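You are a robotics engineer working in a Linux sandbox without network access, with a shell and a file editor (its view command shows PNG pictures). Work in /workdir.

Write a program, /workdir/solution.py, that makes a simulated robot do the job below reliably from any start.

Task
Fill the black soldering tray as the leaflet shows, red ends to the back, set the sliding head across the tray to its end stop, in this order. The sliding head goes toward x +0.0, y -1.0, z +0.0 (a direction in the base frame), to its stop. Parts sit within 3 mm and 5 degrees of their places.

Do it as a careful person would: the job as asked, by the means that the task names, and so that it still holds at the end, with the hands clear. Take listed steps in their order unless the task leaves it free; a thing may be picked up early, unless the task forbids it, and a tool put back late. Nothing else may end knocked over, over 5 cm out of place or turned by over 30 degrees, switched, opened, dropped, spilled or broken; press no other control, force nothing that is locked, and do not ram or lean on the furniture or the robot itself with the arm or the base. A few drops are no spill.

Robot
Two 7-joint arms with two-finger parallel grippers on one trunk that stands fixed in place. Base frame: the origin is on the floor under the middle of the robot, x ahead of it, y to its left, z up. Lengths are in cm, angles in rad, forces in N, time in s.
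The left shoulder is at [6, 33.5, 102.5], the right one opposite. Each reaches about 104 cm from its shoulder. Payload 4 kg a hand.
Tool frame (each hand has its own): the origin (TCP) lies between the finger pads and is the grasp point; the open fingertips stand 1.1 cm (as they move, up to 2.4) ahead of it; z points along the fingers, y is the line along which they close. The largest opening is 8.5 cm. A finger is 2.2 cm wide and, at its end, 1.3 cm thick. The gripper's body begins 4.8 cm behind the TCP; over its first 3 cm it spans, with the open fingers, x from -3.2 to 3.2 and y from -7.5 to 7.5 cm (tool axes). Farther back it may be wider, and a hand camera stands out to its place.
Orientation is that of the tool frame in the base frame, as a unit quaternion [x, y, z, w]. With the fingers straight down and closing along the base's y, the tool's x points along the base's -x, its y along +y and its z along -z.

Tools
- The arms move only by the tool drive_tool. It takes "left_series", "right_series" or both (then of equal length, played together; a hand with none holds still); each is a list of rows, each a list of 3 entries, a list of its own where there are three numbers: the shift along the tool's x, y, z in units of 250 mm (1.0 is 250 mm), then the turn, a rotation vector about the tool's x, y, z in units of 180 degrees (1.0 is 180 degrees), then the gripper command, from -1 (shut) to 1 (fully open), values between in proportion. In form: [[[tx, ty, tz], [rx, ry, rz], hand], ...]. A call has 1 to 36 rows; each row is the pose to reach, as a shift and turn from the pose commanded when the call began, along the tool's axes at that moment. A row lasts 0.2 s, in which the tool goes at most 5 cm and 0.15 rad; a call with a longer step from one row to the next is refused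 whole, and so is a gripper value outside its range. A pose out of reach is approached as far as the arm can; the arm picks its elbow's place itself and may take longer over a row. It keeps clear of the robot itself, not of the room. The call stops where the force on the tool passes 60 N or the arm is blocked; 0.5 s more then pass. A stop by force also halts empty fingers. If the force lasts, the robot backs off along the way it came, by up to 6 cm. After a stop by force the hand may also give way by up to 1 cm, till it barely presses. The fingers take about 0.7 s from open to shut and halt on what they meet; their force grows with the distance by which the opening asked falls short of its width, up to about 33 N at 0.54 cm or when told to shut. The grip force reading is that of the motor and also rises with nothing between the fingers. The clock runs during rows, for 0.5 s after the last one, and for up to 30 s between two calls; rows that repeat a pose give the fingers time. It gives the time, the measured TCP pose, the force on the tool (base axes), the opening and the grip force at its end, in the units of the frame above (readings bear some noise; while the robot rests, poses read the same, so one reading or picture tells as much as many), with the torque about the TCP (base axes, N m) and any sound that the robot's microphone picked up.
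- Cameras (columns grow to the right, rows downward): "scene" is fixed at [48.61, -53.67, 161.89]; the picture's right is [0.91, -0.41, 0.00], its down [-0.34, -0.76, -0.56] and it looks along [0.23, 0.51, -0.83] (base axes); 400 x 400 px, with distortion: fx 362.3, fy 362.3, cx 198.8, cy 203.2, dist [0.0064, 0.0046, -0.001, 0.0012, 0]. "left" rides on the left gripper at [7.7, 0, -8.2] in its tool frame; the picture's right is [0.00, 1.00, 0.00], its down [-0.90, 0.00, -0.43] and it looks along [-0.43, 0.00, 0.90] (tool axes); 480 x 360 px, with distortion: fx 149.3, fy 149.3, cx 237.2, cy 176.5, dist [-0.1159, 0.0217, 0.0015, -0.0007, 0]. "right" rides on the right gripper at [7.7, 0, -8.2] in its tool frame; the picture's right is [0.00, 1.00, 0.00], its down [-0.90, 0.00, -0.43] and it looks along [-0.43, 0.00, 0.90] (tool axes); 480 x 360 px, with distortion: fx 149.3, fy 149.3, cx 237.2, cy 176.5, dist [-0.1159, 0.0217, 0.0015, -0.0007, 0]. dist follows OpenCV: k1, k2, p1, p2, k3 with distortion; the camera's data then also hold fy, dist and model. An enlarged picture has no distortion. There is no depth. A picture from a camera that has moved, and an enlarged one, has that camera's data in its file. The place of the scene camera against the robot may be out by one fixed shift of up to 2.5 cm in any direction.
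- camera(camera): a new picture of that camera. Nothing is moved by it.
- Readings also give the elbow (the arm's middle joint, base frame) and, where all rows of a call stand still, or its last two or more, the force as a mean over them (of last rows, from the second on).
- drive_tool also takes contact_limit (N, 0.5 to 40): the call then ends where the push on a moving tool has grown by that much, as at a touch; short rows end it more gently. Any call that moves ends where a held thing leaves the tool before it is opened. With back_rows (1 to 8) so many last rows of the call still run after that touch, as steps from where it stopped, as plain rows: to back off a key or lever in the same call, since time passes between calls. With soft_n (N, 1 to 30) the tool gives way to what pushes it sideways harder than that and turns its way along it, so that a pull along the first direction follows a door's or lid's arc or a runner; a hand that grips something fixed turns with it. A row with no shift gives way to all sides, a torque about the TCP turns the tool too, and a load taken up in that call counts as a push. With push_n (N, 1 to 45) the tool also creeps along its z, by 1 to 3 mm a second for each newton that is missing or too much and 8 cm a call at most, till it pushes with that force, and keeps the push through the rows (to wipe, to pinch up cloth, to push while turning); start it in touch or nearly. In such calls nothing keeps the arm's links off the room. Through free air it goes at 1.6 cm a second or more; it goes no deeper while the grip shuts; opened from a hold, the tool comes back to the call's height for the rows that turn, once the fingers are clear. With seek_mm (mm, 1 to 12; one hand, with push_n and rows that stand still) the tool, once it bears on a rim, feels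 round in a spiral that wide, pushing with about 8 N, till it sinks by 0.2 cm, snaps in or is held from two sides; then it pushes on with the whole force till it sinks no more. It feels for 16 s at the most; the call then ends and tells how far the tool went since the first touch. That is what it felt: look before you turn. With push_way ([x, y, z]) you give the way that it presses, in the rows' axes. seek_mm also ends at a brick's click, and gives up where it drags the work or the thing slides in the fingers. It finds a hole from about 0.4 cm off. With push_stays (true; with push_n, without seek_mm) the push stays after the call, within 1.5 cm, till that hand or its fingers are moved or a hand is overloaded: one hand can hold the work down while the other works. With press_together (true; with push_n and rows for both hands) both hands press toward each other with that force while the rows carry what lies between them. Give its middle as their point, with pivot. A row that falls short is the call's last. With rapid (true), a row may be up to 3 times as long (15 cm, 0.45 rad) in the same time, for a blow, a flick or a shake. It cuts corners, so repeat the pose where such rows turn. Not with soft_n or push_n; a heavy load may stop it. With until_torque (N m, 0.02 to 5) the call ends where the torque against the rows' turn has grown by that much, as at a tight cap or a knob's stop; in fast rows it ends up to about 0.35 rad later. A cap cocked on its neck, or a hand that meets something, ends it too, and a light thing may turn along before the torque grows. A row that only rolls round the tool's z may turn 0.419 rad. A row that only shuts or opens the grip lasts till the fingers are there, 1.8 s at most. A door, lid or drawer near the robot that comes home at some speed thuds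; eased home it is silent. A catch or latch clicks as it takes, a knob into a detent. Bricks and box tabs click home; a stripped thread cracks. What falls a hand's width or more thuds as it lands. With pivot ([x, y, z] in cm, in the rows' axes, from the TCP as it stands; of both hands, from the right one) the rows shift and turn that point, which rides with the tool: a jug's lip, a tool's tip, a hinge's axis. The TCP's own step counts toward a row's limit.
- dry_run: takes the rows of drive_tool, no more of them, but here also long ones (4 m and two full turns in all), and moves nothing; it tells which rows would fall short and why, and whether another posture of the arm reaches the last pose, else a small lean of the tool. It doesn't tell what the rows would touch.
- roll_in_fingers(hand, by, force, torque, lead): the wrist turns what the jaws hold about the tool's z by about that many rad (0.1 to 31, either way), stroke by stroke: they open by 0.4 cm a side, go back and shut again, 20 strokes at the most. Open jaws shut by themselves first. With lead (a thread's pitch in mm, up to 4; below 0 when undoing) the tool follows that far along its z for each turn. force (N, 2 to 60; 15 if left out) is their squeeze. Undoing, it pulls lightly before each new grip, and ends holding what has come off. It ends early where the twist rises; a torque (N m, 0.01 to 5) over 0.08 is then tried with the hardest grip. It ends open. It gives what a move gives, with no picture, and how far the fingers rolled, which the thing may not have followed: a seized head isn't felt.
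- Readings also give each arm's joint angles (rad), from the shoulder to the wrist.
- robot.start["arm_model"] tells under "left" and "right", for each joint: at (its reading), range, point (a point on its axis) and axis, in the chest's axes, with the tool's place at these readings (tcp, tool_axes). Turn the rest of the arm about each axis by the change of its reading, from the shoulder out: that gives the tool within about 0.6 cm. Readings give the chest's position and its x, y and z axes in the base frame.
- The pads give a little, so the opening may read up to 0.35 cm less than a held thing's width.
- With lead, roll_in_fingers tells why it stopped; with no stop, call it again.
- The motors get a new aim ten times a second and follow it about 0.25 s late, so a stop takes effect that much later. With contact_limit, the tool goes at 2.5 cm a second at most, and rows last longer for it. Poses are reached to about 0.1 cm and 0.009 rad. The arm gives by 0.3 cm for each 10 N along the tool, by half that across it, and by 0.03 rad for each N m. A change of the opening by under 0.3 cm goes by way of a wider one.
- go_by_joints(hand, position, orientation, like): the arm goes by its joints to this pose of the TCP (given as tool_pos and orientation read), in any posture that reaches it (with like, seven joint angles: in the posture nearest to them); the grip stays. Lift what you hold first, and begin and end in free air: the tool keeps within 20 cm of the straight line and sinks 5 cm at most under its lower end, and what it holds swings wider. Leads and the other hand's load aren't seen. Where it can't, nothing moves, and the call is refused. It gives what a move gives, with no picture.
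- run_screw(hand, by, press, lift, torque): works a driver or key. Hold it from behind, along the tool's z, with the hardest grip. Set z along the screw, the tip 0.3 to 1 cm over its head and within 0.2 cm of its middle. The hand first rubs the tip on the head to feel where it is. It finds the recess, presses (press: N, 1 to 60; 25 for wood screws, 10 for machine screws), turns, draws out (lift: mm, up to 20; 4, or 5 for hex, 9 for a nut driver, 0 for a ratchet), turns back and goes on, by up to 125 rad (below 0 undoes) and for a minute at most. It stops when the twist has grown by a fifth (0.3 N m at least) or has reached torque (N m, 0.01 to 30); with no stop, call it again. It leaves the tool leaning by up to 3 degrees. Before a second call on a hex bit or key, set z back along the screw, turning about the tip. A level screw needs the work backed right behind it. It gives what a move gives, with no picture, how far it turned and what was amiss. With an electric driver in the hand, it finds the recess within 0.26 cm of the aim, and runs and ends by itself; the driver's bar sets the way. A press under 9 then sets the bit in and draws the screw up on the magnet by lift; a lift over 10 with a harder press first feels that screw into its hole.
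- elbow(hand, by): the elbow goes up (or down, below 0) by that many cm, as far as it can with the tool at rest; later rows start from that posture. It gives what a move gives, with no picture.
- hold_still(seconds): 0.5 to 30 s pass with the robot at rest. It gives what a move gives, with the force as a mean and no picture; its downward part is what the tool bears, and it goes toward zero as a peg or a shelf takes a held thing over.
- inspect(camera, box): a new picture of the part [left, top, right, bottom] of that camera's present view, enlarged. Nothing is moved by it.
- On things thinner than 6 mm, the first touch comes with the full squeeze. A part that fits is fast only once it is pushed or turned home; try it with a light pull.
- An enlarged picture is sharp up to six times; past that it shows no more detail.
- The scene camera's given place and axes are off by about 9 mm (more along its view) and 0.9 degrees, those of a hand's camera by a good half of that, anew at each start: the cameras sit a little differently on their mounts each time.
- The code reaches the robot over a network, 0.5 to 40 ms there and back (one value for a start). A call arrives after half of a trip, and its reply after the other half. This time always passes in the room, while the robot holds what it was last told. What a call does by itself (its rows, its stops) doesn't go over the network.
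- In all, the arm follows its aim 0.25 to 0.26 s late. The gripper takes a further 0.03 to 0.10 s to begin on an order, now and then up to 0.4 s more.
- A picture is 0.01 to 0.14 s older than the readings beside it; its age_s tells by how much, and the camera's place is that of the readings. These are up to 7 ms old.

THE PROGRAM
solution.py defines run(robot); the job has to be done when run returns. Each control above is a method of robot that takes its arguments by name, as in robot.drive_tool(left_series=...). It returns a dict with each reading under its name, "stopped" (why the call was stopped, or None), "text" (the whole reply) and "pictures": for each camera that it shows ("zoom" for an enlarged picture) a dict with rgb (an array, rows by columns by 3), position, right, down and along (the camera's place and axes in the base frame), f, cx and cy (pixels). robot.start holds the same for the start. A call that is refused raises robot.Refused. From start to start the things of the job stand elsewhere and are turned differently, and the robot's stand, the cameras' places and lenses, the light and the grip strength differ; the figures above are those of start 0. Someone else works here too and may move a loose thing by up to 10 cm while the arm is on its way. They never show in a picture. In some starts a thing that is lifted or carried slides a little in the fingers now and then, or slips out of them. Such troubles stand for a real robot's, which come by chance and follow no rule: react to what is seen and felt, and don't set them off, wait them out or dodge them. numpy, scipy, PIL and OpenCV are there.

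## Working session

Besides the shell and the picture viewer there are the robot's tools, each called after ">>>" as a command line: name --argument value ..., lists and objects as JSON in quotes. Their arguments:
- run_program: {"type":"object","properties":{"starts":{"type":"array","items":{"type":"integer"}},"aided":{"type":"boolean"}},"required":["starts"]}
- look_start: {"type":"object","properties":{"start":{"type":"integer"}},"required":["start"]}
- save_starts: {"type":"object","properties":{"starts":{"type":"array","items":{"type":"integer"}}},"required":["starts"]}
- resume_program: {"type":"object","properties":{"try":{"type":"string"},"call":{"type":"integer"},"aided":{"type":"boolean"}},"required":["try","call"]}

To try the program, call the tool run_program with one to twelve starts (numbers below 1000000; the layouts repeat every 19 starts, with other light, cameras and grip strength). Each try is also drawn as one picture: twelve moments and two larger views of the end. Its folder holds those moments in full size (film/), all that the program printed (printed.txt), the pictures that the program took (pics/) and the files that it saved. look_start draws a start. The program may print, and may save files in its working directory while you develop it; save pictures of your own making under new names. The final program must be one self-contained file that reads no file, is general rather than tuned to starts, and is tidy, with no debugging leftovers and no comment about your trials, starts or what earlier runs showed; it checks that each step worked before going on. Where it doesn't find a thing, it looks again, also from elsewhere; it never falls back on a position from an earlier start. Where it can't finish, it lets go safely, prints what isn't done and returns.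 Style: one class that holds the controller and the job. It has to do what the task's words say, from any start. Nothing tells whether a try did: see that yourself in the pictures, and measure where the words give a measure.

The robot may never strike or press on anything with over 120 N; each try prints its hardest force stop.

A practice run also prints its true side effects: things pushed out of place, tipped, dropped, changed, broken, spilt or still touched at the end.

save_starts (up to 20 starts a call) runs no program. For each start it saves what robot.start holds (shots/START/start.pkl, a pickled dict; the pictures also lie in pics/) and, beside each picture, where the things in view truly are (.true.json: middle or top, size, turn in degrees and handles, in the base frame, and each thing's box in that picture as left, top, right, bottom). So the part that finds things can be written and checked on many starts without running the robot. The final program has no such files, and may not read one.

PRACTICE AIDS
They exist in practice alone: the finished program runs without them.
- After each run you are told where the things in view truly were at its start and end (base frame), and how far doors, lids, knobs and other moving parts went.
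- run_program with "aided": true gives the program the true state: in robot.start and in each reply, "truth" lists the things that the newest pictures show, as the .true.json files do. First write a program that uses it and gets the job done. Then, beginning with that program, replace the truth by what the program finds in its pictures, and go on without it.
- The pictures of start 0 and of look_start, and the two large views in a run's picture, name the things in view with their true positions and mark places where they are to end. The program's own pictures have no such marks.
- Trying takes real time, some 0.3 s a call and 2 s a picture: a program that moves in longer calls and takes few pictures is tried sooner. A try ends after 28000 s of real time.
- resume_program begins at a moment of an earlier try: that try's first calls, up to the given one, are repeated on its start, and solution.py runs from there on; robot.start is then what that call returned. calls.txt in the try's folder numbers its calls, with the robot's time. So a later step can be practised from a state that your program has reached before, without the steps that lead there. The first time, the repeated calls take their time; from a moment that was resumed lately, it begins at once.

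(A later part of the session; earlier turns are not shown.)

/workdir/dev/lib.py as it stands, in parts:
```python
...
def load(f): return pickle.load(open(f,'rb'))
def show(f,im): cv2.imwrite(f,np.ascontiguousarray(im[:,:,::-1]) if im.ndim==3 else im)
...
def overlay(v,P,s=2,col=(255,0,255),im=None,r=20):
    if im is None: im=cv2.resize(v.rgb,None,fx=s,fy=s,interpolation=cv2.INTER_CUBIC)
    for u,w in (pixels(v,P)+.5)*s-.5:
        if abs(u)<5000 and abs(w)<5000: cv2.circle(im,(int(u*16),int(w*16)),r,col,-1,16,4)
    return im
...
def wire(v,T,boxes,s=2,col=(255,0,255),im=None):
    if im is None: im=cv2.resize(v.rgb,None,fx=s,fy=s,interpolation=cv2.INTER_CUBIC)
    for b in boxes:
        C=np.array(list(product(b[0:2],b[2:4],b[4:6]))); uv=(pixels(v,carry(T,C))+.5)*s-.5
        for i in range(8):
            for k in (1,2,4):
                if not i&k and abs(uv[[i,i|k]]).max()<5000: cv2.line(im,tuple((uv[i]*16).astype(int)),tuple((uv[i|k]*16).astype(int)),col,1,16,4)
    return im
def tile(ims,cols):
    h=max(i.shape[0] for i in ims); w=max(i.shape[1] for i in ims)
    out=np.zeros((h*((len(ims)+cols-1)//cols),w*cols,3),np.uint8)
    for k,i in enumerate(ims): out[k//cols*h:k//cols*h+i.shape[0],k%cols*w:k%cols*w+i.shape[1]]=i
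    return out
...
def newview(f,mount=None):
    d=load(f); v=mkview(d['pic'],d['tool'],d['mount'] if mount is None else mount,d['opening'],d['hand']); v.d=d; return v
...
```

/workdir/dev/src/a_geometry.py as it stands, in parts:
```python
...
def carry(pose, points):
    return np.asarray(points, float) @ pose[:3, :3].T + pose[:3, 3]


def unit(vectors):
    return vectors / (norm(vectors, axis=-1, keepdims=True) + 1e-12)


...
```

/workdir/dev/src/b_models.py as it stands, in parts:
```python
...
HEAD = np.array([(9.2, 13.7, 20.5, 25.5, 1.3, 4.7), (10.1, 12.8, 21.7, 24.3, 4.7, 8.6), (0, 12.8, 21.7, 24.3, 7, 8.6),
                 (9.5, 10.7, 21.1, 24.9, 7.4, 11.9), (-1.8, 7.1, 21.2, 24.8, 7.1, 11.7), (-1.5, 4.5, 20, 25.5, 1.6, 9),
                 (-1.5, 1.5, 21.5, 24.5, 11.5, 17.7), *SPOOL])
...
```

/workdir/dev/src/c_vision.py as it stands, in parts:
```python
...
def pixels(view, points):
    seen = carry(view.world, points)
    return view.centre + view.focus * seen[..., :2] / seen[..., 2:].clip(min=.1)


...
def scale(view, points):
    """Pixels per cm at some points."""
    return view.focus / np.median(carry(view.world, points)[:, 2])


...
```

```bash
cd /workdir/dev; cat src/e_job.py
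```

```text
    # ------------------------------------------------------------ finding loose parts

    def on_tray(self, pose):
        """A pose's position in the tray's frame."""
        return carry(inv(self.tray), pose[:3, 3])

    def known(self, model):
        return [part for part in self.loose if part.model is model]

    def forget(self, parts):
        self.loose = [part for part in self.loose if all(part is not other for other in parts)]

    def notice(self, view, model):
        """Take a closer look at each patch in a view that may be an unknown part of some kind."""
        height = self.tray[2, 3] + BENCH + 1.3
        marks = [carry(self.tray, (7.15, y, -.36)) for y in COLUMNS if model is PANEL]
        for place, yaw in patches(view, model.patch, height):
            poses = [part.pose for part in self.known(model)]
            poses += [self.tray @ slot.pose for slot in self.slots if slot.filled and slot.model is model]
            spots = [pixels(view, point) for point in marks + [carry(pose, model.patch.centre) for pose in poses]]
            if any(norm(on_level(view, spot, height)[0] - place) < .8 for spot in spots):
                continue
            pose, quality = identify(self.look(place, 3 + model.bounds[1]), model, place, yaw)
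            x, y, z = self.on_tray(pose)
            self.note("identify", model.name, quality, twist(pose))
            if quality > .65 and x < 32 and BENCH - .5 < z < 6 and all(distance(pose, other) > 1 for other in poses):
                self.loose.append(Record(model=model, pose=pose))

    def survey(self, model, count, variant):
        """Look over so many places, from the likeliest on, until all parts of one kind are accounted for."""
        wanted = sum(slot.model is model and not slot.filled for slot in self.slots)
        away = 28 + .42 * model.bounds[1]
        for spot in sorted(self.SPOTS, key=lambda spot: norm(spot - self.on_tray(self.sought)[:2]))[:count]:
            if len(self.known(model)) >= wanted:
                return
            self.use("left" if spot[1] > 0 else "right")
            point = carry(self.tray, (*spot, BENCH))
            poses = list(islice(self.viewpoints(point, away), 2 * variant + 1))
            if poses:
                self.asked[self.hand] = FULL_OPENING
                self.travel(poses[-1])
                self.notice(self.look(point, away - 12.5), model)

    def map_rack(self):
        """Note where the rack stands, from the panels that lie on it."""
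        places = [self.on_tray(part.pose) for part in self.known(PANEL)]
        self.ground = np.vstack([GROUND, *(RACK + np.repeat((x, y, -.85), 2) for x, y, z in places if x < -10 and z > -1.4)])

    # ------------------------------------------------------------ choosing a part and a grasp

    def wrist_turn(self, hand, start, goal):
        return np.degrees(abs(attitude(hand, goal) - attitude(hand, start))[2])

    def placing(self, hand, start, slot, hold, width):
        """The nearest pose, in the tray's frame, in which a part that is held in some way can be set into a slot."""
        targets = [slot.pose @ flat(yaw=turn) for turn in slot.model.turns]
        for target in sorted(targets, key=lambda target: self.wrist_turn(hand, start, self.tray @ target @ inv(hold))):
            tool = self.tray @ target @ inv(hold)
            if (tool[2, 2] < -.55 and tool[2, 0] > -.4 and reaches(hand, shifted(tool, self.ABOVE))
                    and self.room(tool, MACHINE, width) > 1 and self.room(tool, TRAY.boxes, width) > .08
                    and self.room(tool, GROUND, width) > -.15):
                return target
        return None

    def carrying(self, hand, tool, slot, grasp):
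        """What it costs to bring a part from a grasp into a slot, with a fresh grasp on the way if need be."""
        hold = pinched(inv(grasp.tool))
        target = self.placing(hand, tool, slot, hold, grasp.width)
        if target is None:
            return 4 + angle(frame(), set_down(frame(), hold)) / 15
        return self.wrist_turn(hand, tool, self.tray @ target @ inv(hold)) / 150

    def leeway(self, tool, opening, part):
        """How far the open hand stays from everything but the part that it is after."""
        points = carry(tool, gripper_skin(opening))
        others = [(other.pose, other.model.boxes) for other in self.loose if other is not part]
        others += [(self.tray @ slot.pose, slot.model.boxes) for slot in self.slots if slot.filled]
        others = [other for other in others if distance(other[0], tool) < 7 + other[1].max()]
        return min(gap(carry(inv(pose), points), boxes) for pose, boxes in [(self.tray, FIXTURES), *others])

    def way_out(self, hand, tool, grasp, part):
        """The roomiest straight way from a grasp up into the open, and the room along it."""
        back, aside = -tool[:3, 2], np.array([0, SIDE[hand], 0])
        ways = [4.2 * unit(way) for way in (part.pose[:3, :3] @ grasp.up, back, back + (.4, 0, 0), back + .4 * aside)]
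        rooms = [min(.9, *(self.leeway(shifted(tool, way * share), grasp.opening, part) for share in (.15, .3, .5, .75, 1)))
                 if way[2] > 2 and reaches(hand, shifted(tool, way)) else -9 for way in ways]
        return ways[np.argmax(rooms)], max(rooms)

    def plan(self, slot, parts, hands=HANDS):
        """The best part for a slot, and the hand and grasp with which to take it."""
        best = Record(cost=40, part=None)
        for part, hand in product(parts, hands):
            middle = self.on_tray(part.pose)
            base = (norm(middle - slot.pose[:3, 3]) / 25 + .5 * (hand != self.hand) + 6 * (norm(middle[:2] / (11, 18), np.inf) > 1)
                    + max(0, -SIDE[hand] * middle[1]) / 10 + max(0, -SIDE[hand] * slot.pose[1, 3]) / 10)
            for grasp in part.model.grasps:
                cost, tool = base + grasp.cost, part.pose @ grasp.tool
                if cost > best.cost:
                    break
                if not reaches(hand, tool) or tool[2, 2] > -.55 or self.room(tool, self.ground, grasp.width) < -.12:
                    continue
                room = self.leeway(tool, grasp.opening, part)
                cost += sum(4 for other in self.failed if distance(tool, other) < 1 and angle(tool, other) < 12)
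                cost += 3 * max(0, -tool[2, 0] - .2)
                if cost + crowding(room) < best.cost:
                    cost += self.carrying(hand, tool, slot, grasp)
                if cost + crowding(room) < best.cost:
                    way, room_out = self.way_out(hand, tool, grasp, part)
                    cost += crowding(min(room, room_out))
                    if cost < best.cost:
                        best = Record(cost=cost, part=part, hand=hand, grasp=grasp, way=way, room=min(room, room_out))
        return best if best.part else None

    # ------------------------------------------------------------ picking up

    def sight(self, part):
        """A part's pose as seen from close by, or None if it is no longer there."""
        model, view = part.model, self.look(part.pose[:3, 3], 3.5 + .8 * part.model.bounds[1])
        guesses = [part.pose @ flat(yaw=turn) for turn in np.arange(-2, 3) * 5 / model.bounds[1]]
        pose, quality = locate(view, model, guesses, 1.0, (.5, .5, .3, .02, .02, .2))
        self.note("sight", quality, twist(inv(part.pose) @ pose))
        if quality < .8:
            for place, yaw in patches(view, model.patch, part.pose[2, 3]):
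                if norm(place - carry(part.pose, model.patch.centre)) < 1.2:
                    pose, quality = max((pose, quality), identify(view, model, place, yaw), key=lambda find: find[1])
                    self.note("resight", quality, twist(inv(part.pose) @ pose))
        return pose if quality > .6 else None

    def pick(self, plan):
        """Take a part up, unless it turns out to lie elsewhere than thought."""
        part, grasp = plan.part, plan.grasp
        self.note("PLAN", plan.hand, part.model.name, part.pose[:3, 3], "cost", plan.cost, "room", plan.room, "att", np.degrees(attitude(plan.hand, part.pose @ grasp.tool)).round(), grasp.width, grasp.opening, plan.way)
        self.use(plan.hand)
        self.asked[self.hand] = grasp.opening
        self.failed.append(part.pose @ grasp.tool)
        self.sought = part.pose
        self.travel(shifted(part.pose @ grasp.tool, plan.way))
        pose = self.sight(part)
        if pose is None:
            self.forget([part])
            raise Mishap(f"a {part.model.name} is not where it was")
        moved, part.pose = distance(pose, part.pose) > .7 or angle(pose, part.pose) > 12, pose
        if moved:
            self.failed.pop()
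            return
        tool = pose @ grasp.tool
        legs = [(shifted(tool, .85 * plan.way), .4), (shifted(tool, .45 * plan.way), .4), (tool, .18)]
        if self.feel(legs, 4) < 1.3 * grasp.bite:
            self.set_opening(0)
        self.forget([part])
        if self.asked[self.hand] == 0 and abs(self.opening() - grasp.width + .05) < .3:
            self.held = Record(model=part.model, width=grasp.width, hold=pinched(inv(self.here()) @ pose))
            self.failed.pop()
            self.vacated.append(part)
        else:
            self.set_opening(grasp.opening)
        self.feel([(shifted(tool, plan.way), .5)], 12)
        if not self.held:
            raise Mishap(f"a {part.model.name} could not be gripped")

    # ------------------------------------------------------------ setting down

    def look_at_slot(self, slot, pose):
        """A view of a part at or over its slot, and the tray's pose as that view shows it."""
        model = slot.model
        point = pose[:3, 3] + (0, 0, -1)
        if model is BAR:
            point = point + 6 * np.sign(self.here()[:3, 0] @ pose[:3, 0]) * pose[:3, 0]
        view = self.look(point, 4 + .55 * model.bounds[1])
        screens = [(pose, model.bounds[None])]
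        screens += [(self.tray @ other.pose, other.model.bounds[None]) for other in self.slots if other.filled]
        tray, quality = locate(view, TRAY, [self.tray], .4, (.3, .3, .2, .0005, .0005, .02), screens)
        self.note("local tray", quality, twist(inv(self.tray) @ tray))
        return view, tray if quality > .5 else self.tray

    def check_hold(self, view):
        """Measure how the part sits in the fingers; tells whether it could be made out."""
        model, hold = self.held.model, self.held.hold
        across, ways = abs(hold[1, :3]) > .7, [unit(np.cross(view.tool[:3, 1], (0, 0, 1)))]
        spread = np.r_[np.where(across, .1, (.3, .3, .2)), np.where(across, .03, .01)]
        pose, quality = locate(view, model, [view.tool @ hold], .3, spread, ways=ways)
        self.note("hold", quality, twist(inv(view.tool @ hold) @ pose), twist(inv(view.tool) @ pose)[:3])
        if quality < .85:
            slips = [shifted(view.tool @ hold @ frame(turn=tilt * hold[1, :3]), (0, 0, -drop))
                     for drop, tilt in product(np.arange(-1, 5) * .3, np.arange(-4, 5) * model.swing)]
            wide = locate(view, model, slips, .6, spread * (1, 1, 2, 2, 2, 1), ways=ways)
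            pose, quality = max((pose, quality), wide, key=lambda find: find[1])
            self.note("wide hold", wide[1], twist(inv(view.tool @ hold) @ wide[0]))
        if quality > .55:
            self.held.hold = inv(view.tool) @ pose
        return quality > .55

    def let_go(self):
        width, self.held = self.held.width, None
        self.set_opening(width + .45)
        self.feel([(shifted(self.here(), (0, 0, 3.8)), .5)], 12)

    def line_up(self, slot):
        """Bring the held part over its slot; gives the tool pose that will seat it, or None if there is none."""
        tray, looked_from = self.tray, None
        for _ in range(5):
            target = self.placing(self.hand, self.here(), slot, self.held.hold, self.held.width)
            if target is None:
                break
            tool = tray @ target @ inv(self.held.hold)
            hover = shifted(tool, self.HOVER)
            if looked_from is not None and distance(looked_from, hover) < .7 and angle(looked_from, hover) < 3:
                return tool
            if distance(self.here(), hover) > 1.5 or angle(self.here(), hover) > 10:
                self.travel(shifted(tool, self.ABOVE))
            self.feel([(hover, .5)], 4)
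            view, tray = self.look_at_slot(slot, self.here() @ self.held.hold)
            if not self.check_hold(view):
                break
            looked_from = view.tool
        return None

    def insert(self, slot):
        """Lower the held part into its slot, wobbling it if it catches; tells whether it went in."""
        aside = self.tray[:3, 0] * .2 * np.sign(slot.pose[0, 3]) * (slot.model is PANEL)
        for wobble in (0, .1, .15, .1):
            tool = self.line_up(slot)
            if tool is None:
                break
            legs = [(shifted(tool, aside + (0, 0, 2.3)), .4)]
            if slot.model is PANEL:
                legs += [(shifted(tool, aside + (0, 0, .9)), .25), (shifted(tool, (0, 0, .65)), .15)]
            left = self.feel(legs + [(shifted(tool, (0, 0, -.12)), .06 if wobble else .11)], 8 if wobble else 5, wobble)
            self.note("INSERT", slot.model.name, "wobble", wobble, "left", left)
            if left < .35:
                self.let_go()
                return True
            self.feel([(shifted(self.here(), (0, 0, 3.5 - left)), .5)], 12)
        return False

    def put_aside(self):
        """Set the held part down on a free place, as nearly upright as the hand can, to take it afresh."""
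        model, hand, hold = self.held.model, self.hand, self.held.hold
        places = [part.pose for part in self.vacated if part.model is model and part.pose[2, 2] > .998
                  and norm(self.on_tray(part.pose)[:2] / (9, 30), np.inf) > 1 and self.on_tray(part.pose)[0] < 10]
        places += [self.tray @ flat((x, SIDE[hand] * y, BENCH - model.bounds[4]), yaw)
                   for x, y, yaw in product((6, 0, -5), (33, 37), (0, 90))]
        poses = [set_down(place @ flat(yaw=yaw), hold) for place, yaw in product(places, (0, 180))]
        poses.sort(key=lambda pose: distance(pose, self.here()) + self.wrist_turn(hand, self.here(), pose @ inv(hold)) / 8)
        for pose in poses:
            corners = carry(pose, skin(model.bounds, 1))
            tool = shifted(pose @ inv(hold), (0, 0, pose[2, 3] + model.bounds[4] - corners[:, 2].min()))
            if (reaches(hand, shifted(tool, self.ABOVE)) and self.leeway(tool, round(self.held.width + .5, 1), None) > 1
                    and self.room(tool, self.ground, self.held.width) > -.15 and gap(carry(inv(self.tray), corners), MACHINE) > 1
                    and all(gap(carry(inv(part.pose), corners), part.model.boxes) > 2 for part in self.loose)):
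                break
        else:
            raise Mishap("there is no free place on the bench")
        self.note("ASIDE", pose[:3, 3], "tilt", np.degrees(np.arccos(pose[2, 2])), "att", np.degrees(attitude(hand, tool)).round())
        self.travel(shifted(tool, self.ABOVE))
        self.feel([(shifted(tool, (0, 0, 1.5)), .4), (shifted(tool, (0, 0, -.8)), .12)], 3)
        self.sought = self.here() @ hold
        self.let_go()

    def is_seated(self, slot):
        """Whether the hand's camera shows a part lying true in a slot."""
        view, tray = self.look_at_slot(slot, self.tray @ slot.pose)
        pose, quality = locate(view, slot.model, [tray @ slot.pose], .4, (.3, .3, .15, .03, .03, .1))
        off, corners = inv(tray @ slot.pose) @ pose, skin(slot.model.bounds, np.inf)
        worst = norm(carry(off, corners) - corners, axis=1).max()
        self.note("SEATED", slot.model.name, quality, worst, twist(off))
        return quality > .6 and worst < .33 and abs(twist(off)[5]) < np.radians(4)

    def fill(self, slot):
        """Get a part into a slot, starting over after any mishap."""
        model = slot.model
        untouched = not any(other.filled for other in self.slots if other.model is model)
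        self.sought, searches = self.tray @ flat((*model.usual, 0)), 0
        for attempt in range(14):
            try:
                if not self.held:
                    if not self.known(model) or untouched and not attempt:
                        self.survey(model, len(self.SPOTS), searches % 3)
                        searches += 1
                        if self.ground is GROUND:
                            self.map_rack()
                    elif attempt:
                        self.survey(model, 2, 0)
                    plan = self.plan(slot, self.known(model))
                    if plan is None:
                        self.forget(self.known(model))
                        continue
                    self.pick(plan)
                if self.held:
                    if self.insert(slot):
                        slot.filled = self.is_seated(slot)
                        self.sought = self.here()
                    else:
                        self.put_aside()
                if slot.filled:
                    return
            except Mishap as mishap:
                self.note("MISHAP", mishap)
                self.sought = self.here()
        raise Mishap(f"a {model.name} would not go into its place")

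    # ------------------------------------------------------------ the head

    def slide_head(self):
        """Take the head by its handle and slide it along the rail to its stop."""
        self.use("left")
        grip = self.tray @ leaning((-.8, 23, 15.2), 0, 50)
        self.asked[self.hand] = 5.5
        self.travel(grip @ frame((0, 0, -7)))
        self.look(carry(self.tray, (0, 23, 15)), 6)
        self.feel([(grip, .4)], 5)
        self.set_opening(0)
        self.look(carry(self.tray, (0, 23, 15)), 6)
        way = self.tray[:3, 1]
        left = self.feel([(shifted(grip, -40 * way), .5)], 25)
        self.note("slide", left)
        left = self.feel([(shifted(grip, -42 * way), .1)], 10)
        self.note("slide", left)
        self.set_opening(5.5)
        self.move(self.here() @ frame((0, 0, -10)))
        self.move(self.home_pose())

    def run(self):
        for self.hand in HANDS:
            self.untwist()
        for hand in HANDS[::-1]:
            self.use(hand)
            self.calibrate()
        for slot in self.slots:
            self.fill(slot)
        self.slide_head()
```

```bash
cd /workdir/dev; cat tail.py; echo ------; cat build.sh; echo -----; cat lg.sh; echo -----; cat t_full.py; echo ----; cat t_x.py; echo -----; cat lib.py; cat /tmp/w/ed.py; ls /workdir /workdir/runs | head -80
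```

```text
import pickle as _pickle
_log=open('log.txt','w',buffering=1)
def log(*a): print(*a,file=_log)
np.set_printoptions(suppress=True,precision=3,linewidth=190)
class Spy:
    def __init__(s,robot):
        s.robot=robot; s.start=robot.start; s.Refused=robot.Refused; s.n=0; s.truth=None; s.t=0
    def __getattr__(s,name):
        f=getattr(s.robot,name)
        def g(**k):
            try: r=f(**k)
            except s.Refused as e:
                log('REFUSED',name,e); raise
            s.n+=1; s.last=r; s.t=r.get('time',s.t)
            if r.get('truth') is not None: s.truth=r['truth']
            if name not in('inspect','camera'):
                h='left' if 'left_series' in k or k.get('hand')=='left' else 'right'
                o={a:b for a,b in k.items() if 'series' not in a and a not in('hand','position','orientation','like')}
                if h+'_tool_pos' in r:
                    log(f"  [{s.n}] t={r['time']:.1f} {name[:5]} {h[0]} n={len(k.get(h+'_series',[]))} p={r[h+'_tool_pos']} F={r[h+'_ft_force']} w={r[h+'_gripper_width']} g={r[h+'_grasp_force']} q={np.round(r[h+'_joint angles'],1).tolist()} {o or ''} {(r['stopped'] or '')[:100]}")
                t=r['text']
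                extra=[l for l in t.split('\n') if not any(l.startswith(p) for p in ('time','left_','right_','chest','left joints allow','right joints allow','stops so far'))]
                if extra and any(x.strip() for x in extra) and 'changed by as much' not in t: log('     TEXT',' | '.join(extra)[:400])
            return r
        return g
class Dev(TrayJob):
    k=0
    def note(s,*a): log('#',*[round(float(x),3) if isinstance(x,(float,np.floating)) else x for x in a])
    def look(s,point,radius):
        v=super().look(point,radius); s.k+=1; v.k=s.k; hand=s.hand
        pic=s.robot.last['pictures']['zoom']
        import sys
        who=sys._getframe(1).f_code.co_name; who2=sys._getframe(2).f_code.co_name
        _pickle.dump(dict(pic=pic,tool=v.tool,mount=s.mount[hand],opening=s.opening(),hand=hand,tray=s.tray,truth=s.robot.truth,who=who,who2=who2,point=point,filled=[x.filled for x in s.slots],hold=None if not s.held else (s.held.model.name,s.held.hold)),open(f'v{s.k:03d}.pkl','wb'))
        log(f'  [{s.robot.n}] look {s.k} {who} {hand} {np.round(point,1)} r={radius:.1f}')
        if s.robot.truth and who in('sight','look_at_slot','put_aside'):
            near=[t for t in s.robot.truth if 'yaw' in t and any(n in t['name'] for n in('solar','link','bar'))]
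            if near:
                t=min(near,key=lambda t:norm(np.array(t['centre'])-point)); log('   truth',t['name'][-5:],t['centre'],t['yaw'],t['tilt'])
        return v
    def fill(s,slot):
        if slot.filled: return
        s.save(); log('# FILL',s.slots.index(slot) if 0 else [x is slot for x in s.slots].index(True),slot.model.name,'call',s.robot.n,'t',s.robot.t)
        return super().fill(slot)
    def save(s):
        d={k:getattr(s,k) for k in('mount','tool','averaged','asked','hand','tray','ground','failed')}
        d['filled']=[x.filled for x in s.slots]
        for k in('loose','vacated'): d[k]=[(p.model.name,p.pose) for p in getattr(s,k)]
        d['lens']={h:{k:(v if k!='rgb' else v[:,:,:1]*0) for k,v in s.lens[h].items()} for h in HANDS}
        _pickle.dump(d,open(f'state{s.robot.n}.pkl','wb'))
    @classmethod
    def resume(cls,robot,f):
        d=_pickle.load(open(f,'rb')); n=int(f.split('state')[-1][:-4])
        spy=Spy(robot); spy.n=n; spy.start=dict(robot.start,pictures=d['lens']); s=cls(spy)
        M=dict(panel=PANEL,link=LINK,bar=BAR)
        for k in('mount','tool','averaged','asked','hand','tray','ground','failed'): setattr(s,k,d[k])
        for k in('loose','vacated'): setattr(s,k,[Record(model=M[a],pose=b) for a,b in d[k]])
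        for x,y in zip(s.slots,d['filled']): x.filled=y
        return s
------
#!/bin/bash
# build.sh [test file]: with a test file, appends the logging tail
cd /workdir
if [ -n "$1" ]; then cat dev/src/[a-y]_*.py dev/tail.py dev/$1 > solution.py; else cat dev/src/*.py > solution.py; fi
python3 -m py_compile solution.py && wc -l solution.py
-----
#!/bin/bash
# lg.sh run-folder : notes only
grep -E '^#|truth|TEXT|REFUSED|NOT DONE|look' /workdir/runs/$1/log.txt | cut -c1-${2:-150}
-----
def run(robot):
    j=Dev(Spy(robot))
    try: j.run()
    except Mishap as e: print('NOT DONE',e); log('NOT DONE',e)
----
def run(robot):
    j=Dev(Spy(robot))
    for j.hand in HANDS: j.untwist()
    for hand in HANDS[::-1]:
        j.use(hand); j.calibrate()
    H=carry(j.tray,(0,23,12))
    for p,yaw,lean in (((-16,23,12),0,55),((-14,34,12),-45,55),((-2,40,12),-90,55),((-14,12,14),40,55)):
        j.travel(leaning(carry(j.tray,p),yaw,lean)); j.look(H,9)
    j.travel(j.home_pose())
    for yaw in (90,45,0,135,-90):
        j.hand='left'; j.asked['left']=2; j.move(leaning((55,15,100),yaw-180 if yaw>100 else yaw,0)); L=j.here()
        j.hand='right'; j.move(leaning((55,-14,104),90,65)); j.look(carry(L,(0,0,-12)),14)
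        _pickle.dump(L,open(f'L{j.k}.pkl','wb'))
    j.move(j.home_pose()); j.hand='left'
    j.slide_head()
-----
import glob,pickle,sys,os,time
exec(''.join(open(_f).read() for _f in sorted(glob.glob('/workdir/dev/src/[a-y]_*.py'))))
np.set_printoptions(suppress=True,precision=3,linewidth=170)
def load(f): return pickle.load(open(f,'rb'))
def show(f,im): cv2.imwrite(f,np.ascontiguousarray(im[:,:,::-1]) if im.ndim==3 else im)
def mkview(pic,tool,mount,opening,hand=None):
    T=tool@mount
    return Record(rgb=pic['rgb'],hsv=cv2.cvtColor(cv2.GaussianBlur(pic['rgb'],(0,0),.7),cv2.COLOR_RGB2HSV),image=np.log(cv2.GaussianBlur(pic['rgb'].astype(np.float32),(0,0),.7)+20),focus=pic['f'],centre=np.array([pic['cx'],pic['cy']]),world=inv(T),eye=T[:3,3],tool=tool,screens=[(tool,gripper_boxes(opening))],opening=opening,hand=hand)
def oldview(f,mount=None):
    d=load(f); h=d['hand']; r=d['read']
    tool=frame(r[h+'_tool_pos'],Rotation.from_quat(r[h+'_orientation']).as_rotvec())
    return mkview(d['pic'],tool,MOUNT if mount is None else mount,r[h+'_gripper_width'],h)
def overlay(v,P,s=2,col=(255,0,255),im=None,r=20):
    if im is None: im=cv2.resize(v.rgb,None,fx=s,fy=s,interpolation=cv2.INTER_CUBIC)
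    for u,w in (pixels(v,P)+.5)*s-.5:
        if abs(u)<5000 and abs(w)<5000: cv2.circle(im,(int(u*16),int(w*16)),r,col,-1,16,4)
    return im
def draw(v,model,T,s=2,col=(255,0,255),im=None,screens=()):
    e,n=shown_edges(v,model,T,screens); return overlay(v,carry(T,e[:,:3]),s,col,im)
def wire(v,T,boxes,s=2,col=(255,0,255),im=None):
    if im is None: im=cv2.resize(v.rgb,None,fx=s,fy=s,interpolation=cv2.INTER_CUBIC)
    for b in boxes:
        C=np.array(list(product(b[0:2],b[2:4],b[4:6]))); uv=(pixels(v,carry(T,C))+.5)*s-.5
        for i in range(8):
            for k in (1,2,4):
                if not i&k and abs(uv[[i,i|k]]).max()<5000: cv2.line(im,tuple((uv[i]*16).astype(int)),tuple((uv[i|k]*16).astype(int)),col,1,16,4)
    return im
def tile(ims,cols):
    h=max(i.shape[0] for i in ims); w=max(i.shape[1] for i in ims)
    out=np.zeros((h*((len(ims)+cols-1)//cols),w*cols,3),np.uint8)
    for k,i in enumerate(ims): out[k//cols*h:k//cols*h+i.shape[0],k%cols*w:k%cols*w+i.shape[1]]=i
    return out
def yaw(T): return np.degrees(np.arctan2(T[1,0],T[0,0]))
def ortho(v,T,x0,x1,y0,y1,res=0.02,step=1):
    X,Y=np.meshgrid(np.arange(x1,x0,-res),np.arange(y1,y0,-res),indexing='ij')
    uv=pixels(v,carry(T,np.stack([X,Y,0*X],-1))).astype(np.float32)
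    im=cv2.remap(v.rgb,uv[...,0],uv[...,1],cv2.INTER_CUBIC)
    xs=np.arange(np.floor(x1/step)*step,x0,-step); ys=np.arange(np.floor(y1/step)*step,y0,-step)
    for x in xs:
        r=int(round((x1-x)/res)); cv2.putText(im,f'{x:g}',(2,r+4),0,0.35,(255,0,255))
        for y in ys: cv2.circle(im,(int(round((y1-y)/res)),r),1,(255,0,255),-1)
    for y in ys: cv2.putText(im,f'{y:g}',(int(round((y1-y)/res))-6,12),0,0.35,(255,0,255))
    return im
def newview(f,mount=None):
    d=load(f); v=mkview(d['pic'],d['tool'],d['mount'] if mount is None else mount,d['opening'],d['hand']); v.d=d; return v
def status(v,model,P,s,screens=()):
    im=cv2.resize(v.rgb,None,fx=s,fy=s,interpolation=cv2.INTER_CUBIC)
    e,n=shown_edges(v,model,P,screens); overlay(v,carry(P,e[:,:3]),s,(255,0,255),im)
    f=find_edges(v,model,P,.06,screens)
    miss=((pixels(v,carry(P,f.points))-f.spots)*f.normals).sum(1)/f.slack
    for (u,w),m in zip((f.spots+.5)*s-.5,miss): cv2.circle(im,(int(u*16),int(w*16)),20,(0,255,0) if abs(m)<1 else (0,255,255),-1,16,4)
    return im
import sys
def sub(f,a,b,n=1):
    p='/workdir/dev/src/'+f; s=open(p).read()
    assert s.count(a)>=1,(f,a)
    assert n!=1 or s.count(a)==1,(f,a,s.count(a))
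    open(p,'w').write(s.replace(a,b))
def between(f,a,b,new):
    p='/workdir/dev/src/'+f; s=open(p).read()
    i=s.index(a); j=s.index(b,i) if b else len(s)
    open(p,'w').write(s[:i]+new+s[j:])
/workdir:
__pycache__
dev
pics
runs
shots
solution.py
start0

/workdir/runs:
002_start1
003_start1
004_start1
005_start1
006_start1
007_start0
008_start11
008_start15
008_start16
008_start17
008_start2
008_start6
009_start11
009_start12
009_start15
009_start16
009_start6
009_start7
010_start0
011_start0
012_start0
013_start0
014_start1
015_start1
016_start6
017_start6
018_start6
019_start1
019_start3
019_start6
020_start1
020_start6
021_start1
021_start6
022_start1
023_start6
```

```bash
mkdir -p /tmp/w; cd /tmp/w; ls /workdir/runs/023_start6; cat > h1.py <<'E'
exec(open('/workdir/dev/lib.py').read())
ims=[]
for k in (12,13,14):
    v=newview(f'/workdir/runs/023_start6/v{k:03d}.pkl')
    print(v.rgb.shape, carry(inv(v.d['tray']),v.eye))
    ims.append(wire(v,v.d['tray'],HEAD[[0,1,2,3,4,5,6]],s=1.5))
show('h1.png',tile(ims,2))
E
python3 h1.py; tail -30 /workdir/runs/023_start6/log.txt | cut -c1-220
```

```text
calls.txt
film
film.png
log.txt
pics
printed.txt
solution.py
v001.pkl
v002.pkl
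v003.pkl
v004.pkl
v005.pkl
v006.pkl
v007.pkl
v008.pkl
v009.pkl
v010.pkl
v011.pkl
v012.pkl
v013.pkl
v014.pkl
(358, 480, 3) [-18.198  23.07   23.021]
(358, 480, 3) [-15.484  35.59   23.009]
(358, 480, 3) [-1.943 42.174 23.006]
# sighting 1.0 [70.644 -1.993 76.34   0.008 -0.005  0.003]
  [13] t=43.5 drive r n=35 p=[62.49, -8.01, 85.26] F=[0.1, -0.3, -0.3] w=8.51 g=0.1 q=[0.3, 0.7, -0.2, 1.8, 0.2, 0.2, -0.0]  
  [14] look 6 calibrate right [70.5 -2.  76.2] r=15.0
# sighting 0.931 [70.578 -2.05  76.276 -0.006  0.002 -0.003]
# calib right [ 0.088  0.044 -0.013  0.004 -0.007 -0.    70.546 -2.034 76.344 -0.019] [0.045 0.046 0.044 0.022 0.029 0.026] 4 [ 0.008  0.006 -0.004 -0.008]
  [15] t=47.3 drive r n=14 p=[45.92, -35.02, 104.95] F=[0.5, 0.6, 0.5] w=8.51 g=0.1 q=[-0.2, 0.1, -0.1, 1.7, 0.0, 1.1, 0.0]  
  [16] t=49.2 drive l n=7 p=[61.9, 38.07, 103.81] F=[0.7, 0.1, -0.5] w=8.53 g=0.1 q=[-0.1, 0.3, 0.0, 1.6, -0.1, 0.7, 0.2]  
  [17] look 7 find_fingertips left [ 62.2  38.  103.6] r=5.5
# pads 0.866 [-0.116 -0.02   0.984 -0.    -0.     0.005]
  [18] t=53.1 drive l n=15 p=[64.51, 0.97, 87.55] F=[0.3, -0.2, -0.1] w=8.53 g=0.1 q=[0.7, 0.8, 0.2, 1.3, 0.1, 0.8, -0.6]  
  [19] look 8 calibrate left [70.5 -2.  76.3] r=15.0
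# sighting 1.0 [70.417 -1.933 76.133  0.007  0.005 -0.005]
  [20] t=59.0 drive l n=25 p=[69.57, -0.12, 87.46] F=[0.4, -0.1, -0.3] w=8.53 g=0.0 q=[0.2, 1.1, -0.5, 0.7, 0.1, 1.2, 1.1]  
  [21] look 9 calibrate left [70.5 -2.  76.3] r=15.0
# sighting 0.993 [70.563 -1.803 76.21   0.006 -0.008 -0.004]
  [22] t=64.0 drive l n=21 p=[64.51, -0.1, 87.31] F=[-1.0, 0.2, -0.1] w=8.53 g=0.1 q=[0.4, 1.2, -0.6, 0.5, 0.5, 1.6, 2.3]  
  [23] look 10 calibrate left [70.5 -2.  76.3] r=15.0
# sighting 1.0 [70.557 -1.981 76.357  0.004 -0.003 -0.006]
  [24] t=71.9 drive l n=35 p=[62.51, 3.81, 85.58] F=[-0.1, 0.1, 0.0] w=8.53 g=0.1 q=[0.4, 0.7, -0.0, 1.7, -0.1, 0.2, 0.1]  
  [25] look 11 calibrate left [70.5 -2.  76.3] r=15.0
# sighting 0.933 [70.406 -1.875 76.163  0.008  0.005 -0.006]
# calib left [-0.079  0.073 -0.021  0.007  0.005 -0.006 70.5   -1.911 76.232  0.076] [0.021 0.026 0.046 0.045 0.044 0.025] 4 [ 0.019 -0.002  0.009 -0.014]
  [26] t=75.6 drive l n=14 p=[54.48, 21.07, 88.3] F=[-0.3, 0.3, -0.7] w=8.53 g=0.0 q=[0.7, 0.6, 0.4, 2.5, -0.3, -0.8, -0.2]  
  [27] look 12 run left [70.5 21.1 88.2] r=9.0
  [28] t=79.8 drive l n=18 p=[56.67, 32.02, 88.19] F=[0.3, 0.0, 0.5] w=8.53 g=0.0 q=[-0.3, 0.7, 0.2, 2.1, 1.5, -1.0, -0.4]  
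  [29] look 13 run left [70.5 21.1 88.2] r=9.0
  [30] t=84.0 drive l n=18 p=[68.43, 37.84, 88.17] F=[-0.2, 0.2, -0.1] w=8.53 g=0.1 q=[-0.4, 1.2, 0.2, 0.7, 2.1, -1.8, -1.0]  
  [31] look 14 run left [70.5 21.1 88.2] r=9.0
  [32] t=91.8 drive l n=36 p=[58.1, 14.18, 89.94] F=[0.1, 0.1, -1.3] w=8.53 g=0.0 q=[1.4, 1.6, 2.0, 1.8, 1.7, -1.3, -3.1]  
     TEXT left hand out of reach, approached as far as the arm can: row 35 (row 35: joint 7 at its end (1 is at the shoulder); short by 0.8 cm and 0.07 rad)
```

View /tmp/w/h1.png

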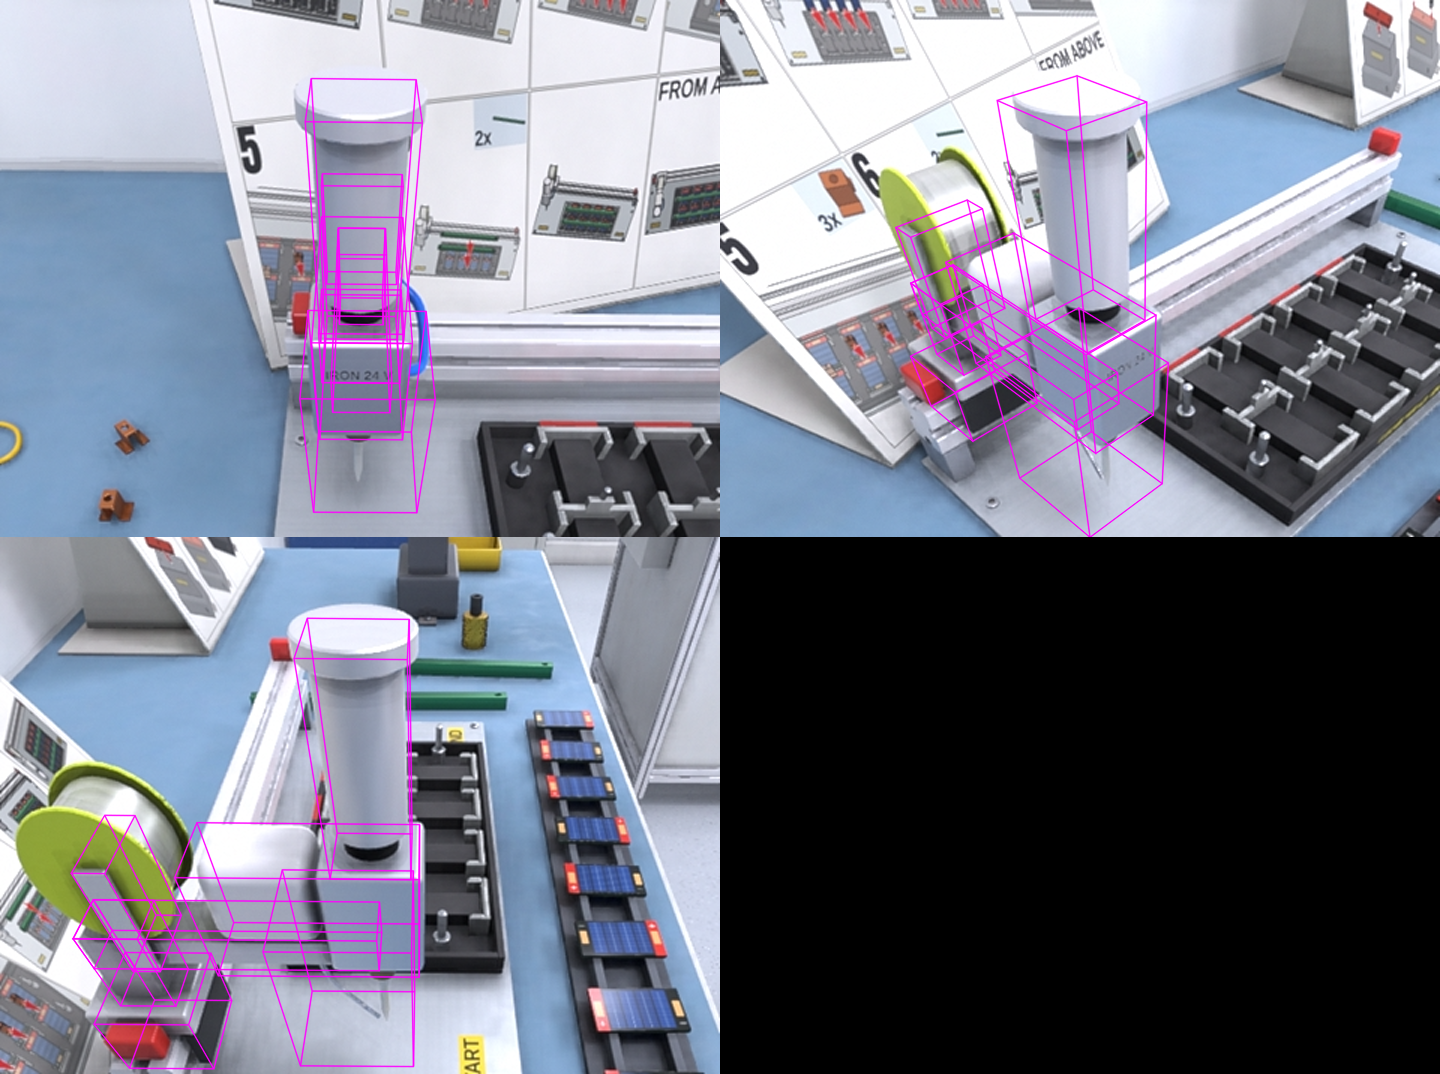

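```bash
cd /tmp/w; cat > h2.py <<'E'
exec(open('/workdir/dev/lib.py').read())
ims=[]
t=np.linspace(0,2*np.pi,80)
V=[newview(f'/workdir/runs/023_start6/v{k:03d}.pkl') for k in (12,13,14)]
for v in V:
    T=v.d['tray']; im=None
    for r,z,c in ((1.9,17.7,(255,0,255)),(1.9,16.9,(255,0,0)),(1.4,12.4,(0,255,0)),(1.4,16.9,(0,255,0))):
        im=overlay(v,carry(T,np.c_[r*np.cos(t),23+r*np.sin(t),z+0*t]),2,c,im,12)
    wire(v,T,[(-1.8,1.8,21.2,24.8,7.1,11.7),(0,6,19.8,21.2,8,12.5)],2,(255,255,0),im)
    ims.append(im[100:716,400:900])
show('h1.png',tile(ims,3))
E
python3 h2.py
```

```text
(no output)
```

View /tmp/w/h1.png

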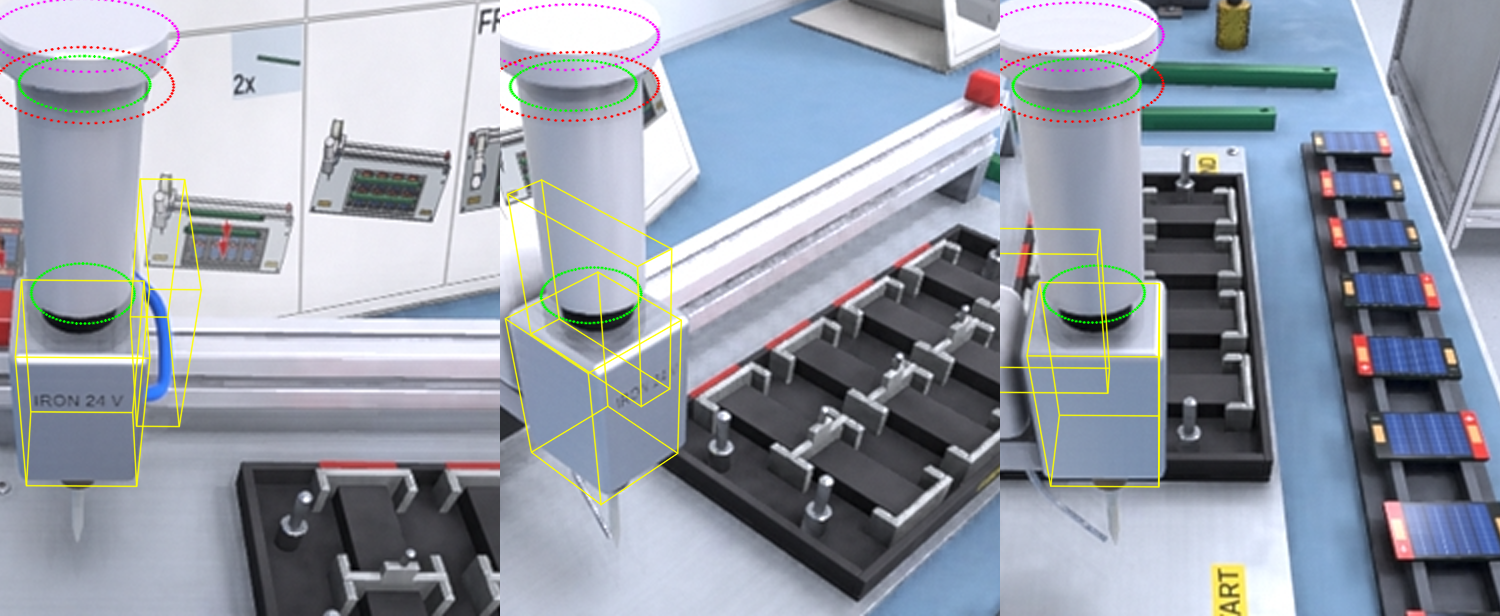

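```bash
cd /tmp/w; cat > g1.py <<'E'
exec(open('/workdir/dev/lib.py').read())
rows=[];ims=[]
for f in sorted(glob.glob('/workdir/runs/0[12][0-9]_start*/v*.pkl')):
    d=load(f)
    if not d.get('truth') or d['who'] not in('sight','notice','look_at_slot'): continue
    L=[t for t in d['truth'] if 'link' in t['name'] and 'yaw' in t]
    if not L: continue
    t=min(L,key=lambda t:norm(np.array(t['centre'])-d['point']))
    if norm(np.array(t['centre'])-d['point'])>2.2: continue
    if sum(d['filled'])<8 and d['who']=='look_at_slot': continue
    v=newview(f); c=np.array(t['centre']); u=pixels(v,c); s=scale(v,c[None])
    kind=d['who'] if d['who']!='look_at_slot' else ('held' if d['hold'] else 'seat')
    ray=unit(v.eye-c)
    rows.append((f,kind,c,t['yaw'],t['tilt']))
    M=np.array([[36/s,0,65-u[0]*36/s],[0,36/s,65-u[1]*36/s]])
    im=cv2.warpAffine(v.rgb,M,(130,130),flags=cv2.INTER_CUBIC)
    cv2.putText(im,f"{len(rows)-1} {kind[:2]} t{t['tilt']:.0f} v{np.degrees(np.arccos(ray[2])):.0f}",(1,11),0,.42,(255,255,0),1); ims.append(im)
pickle.dump(rows,open('links.pkl','wb')); print(len(rows))
show('g.png',tile(ims,12))
E
python3 g1.py
```

```text
202
```

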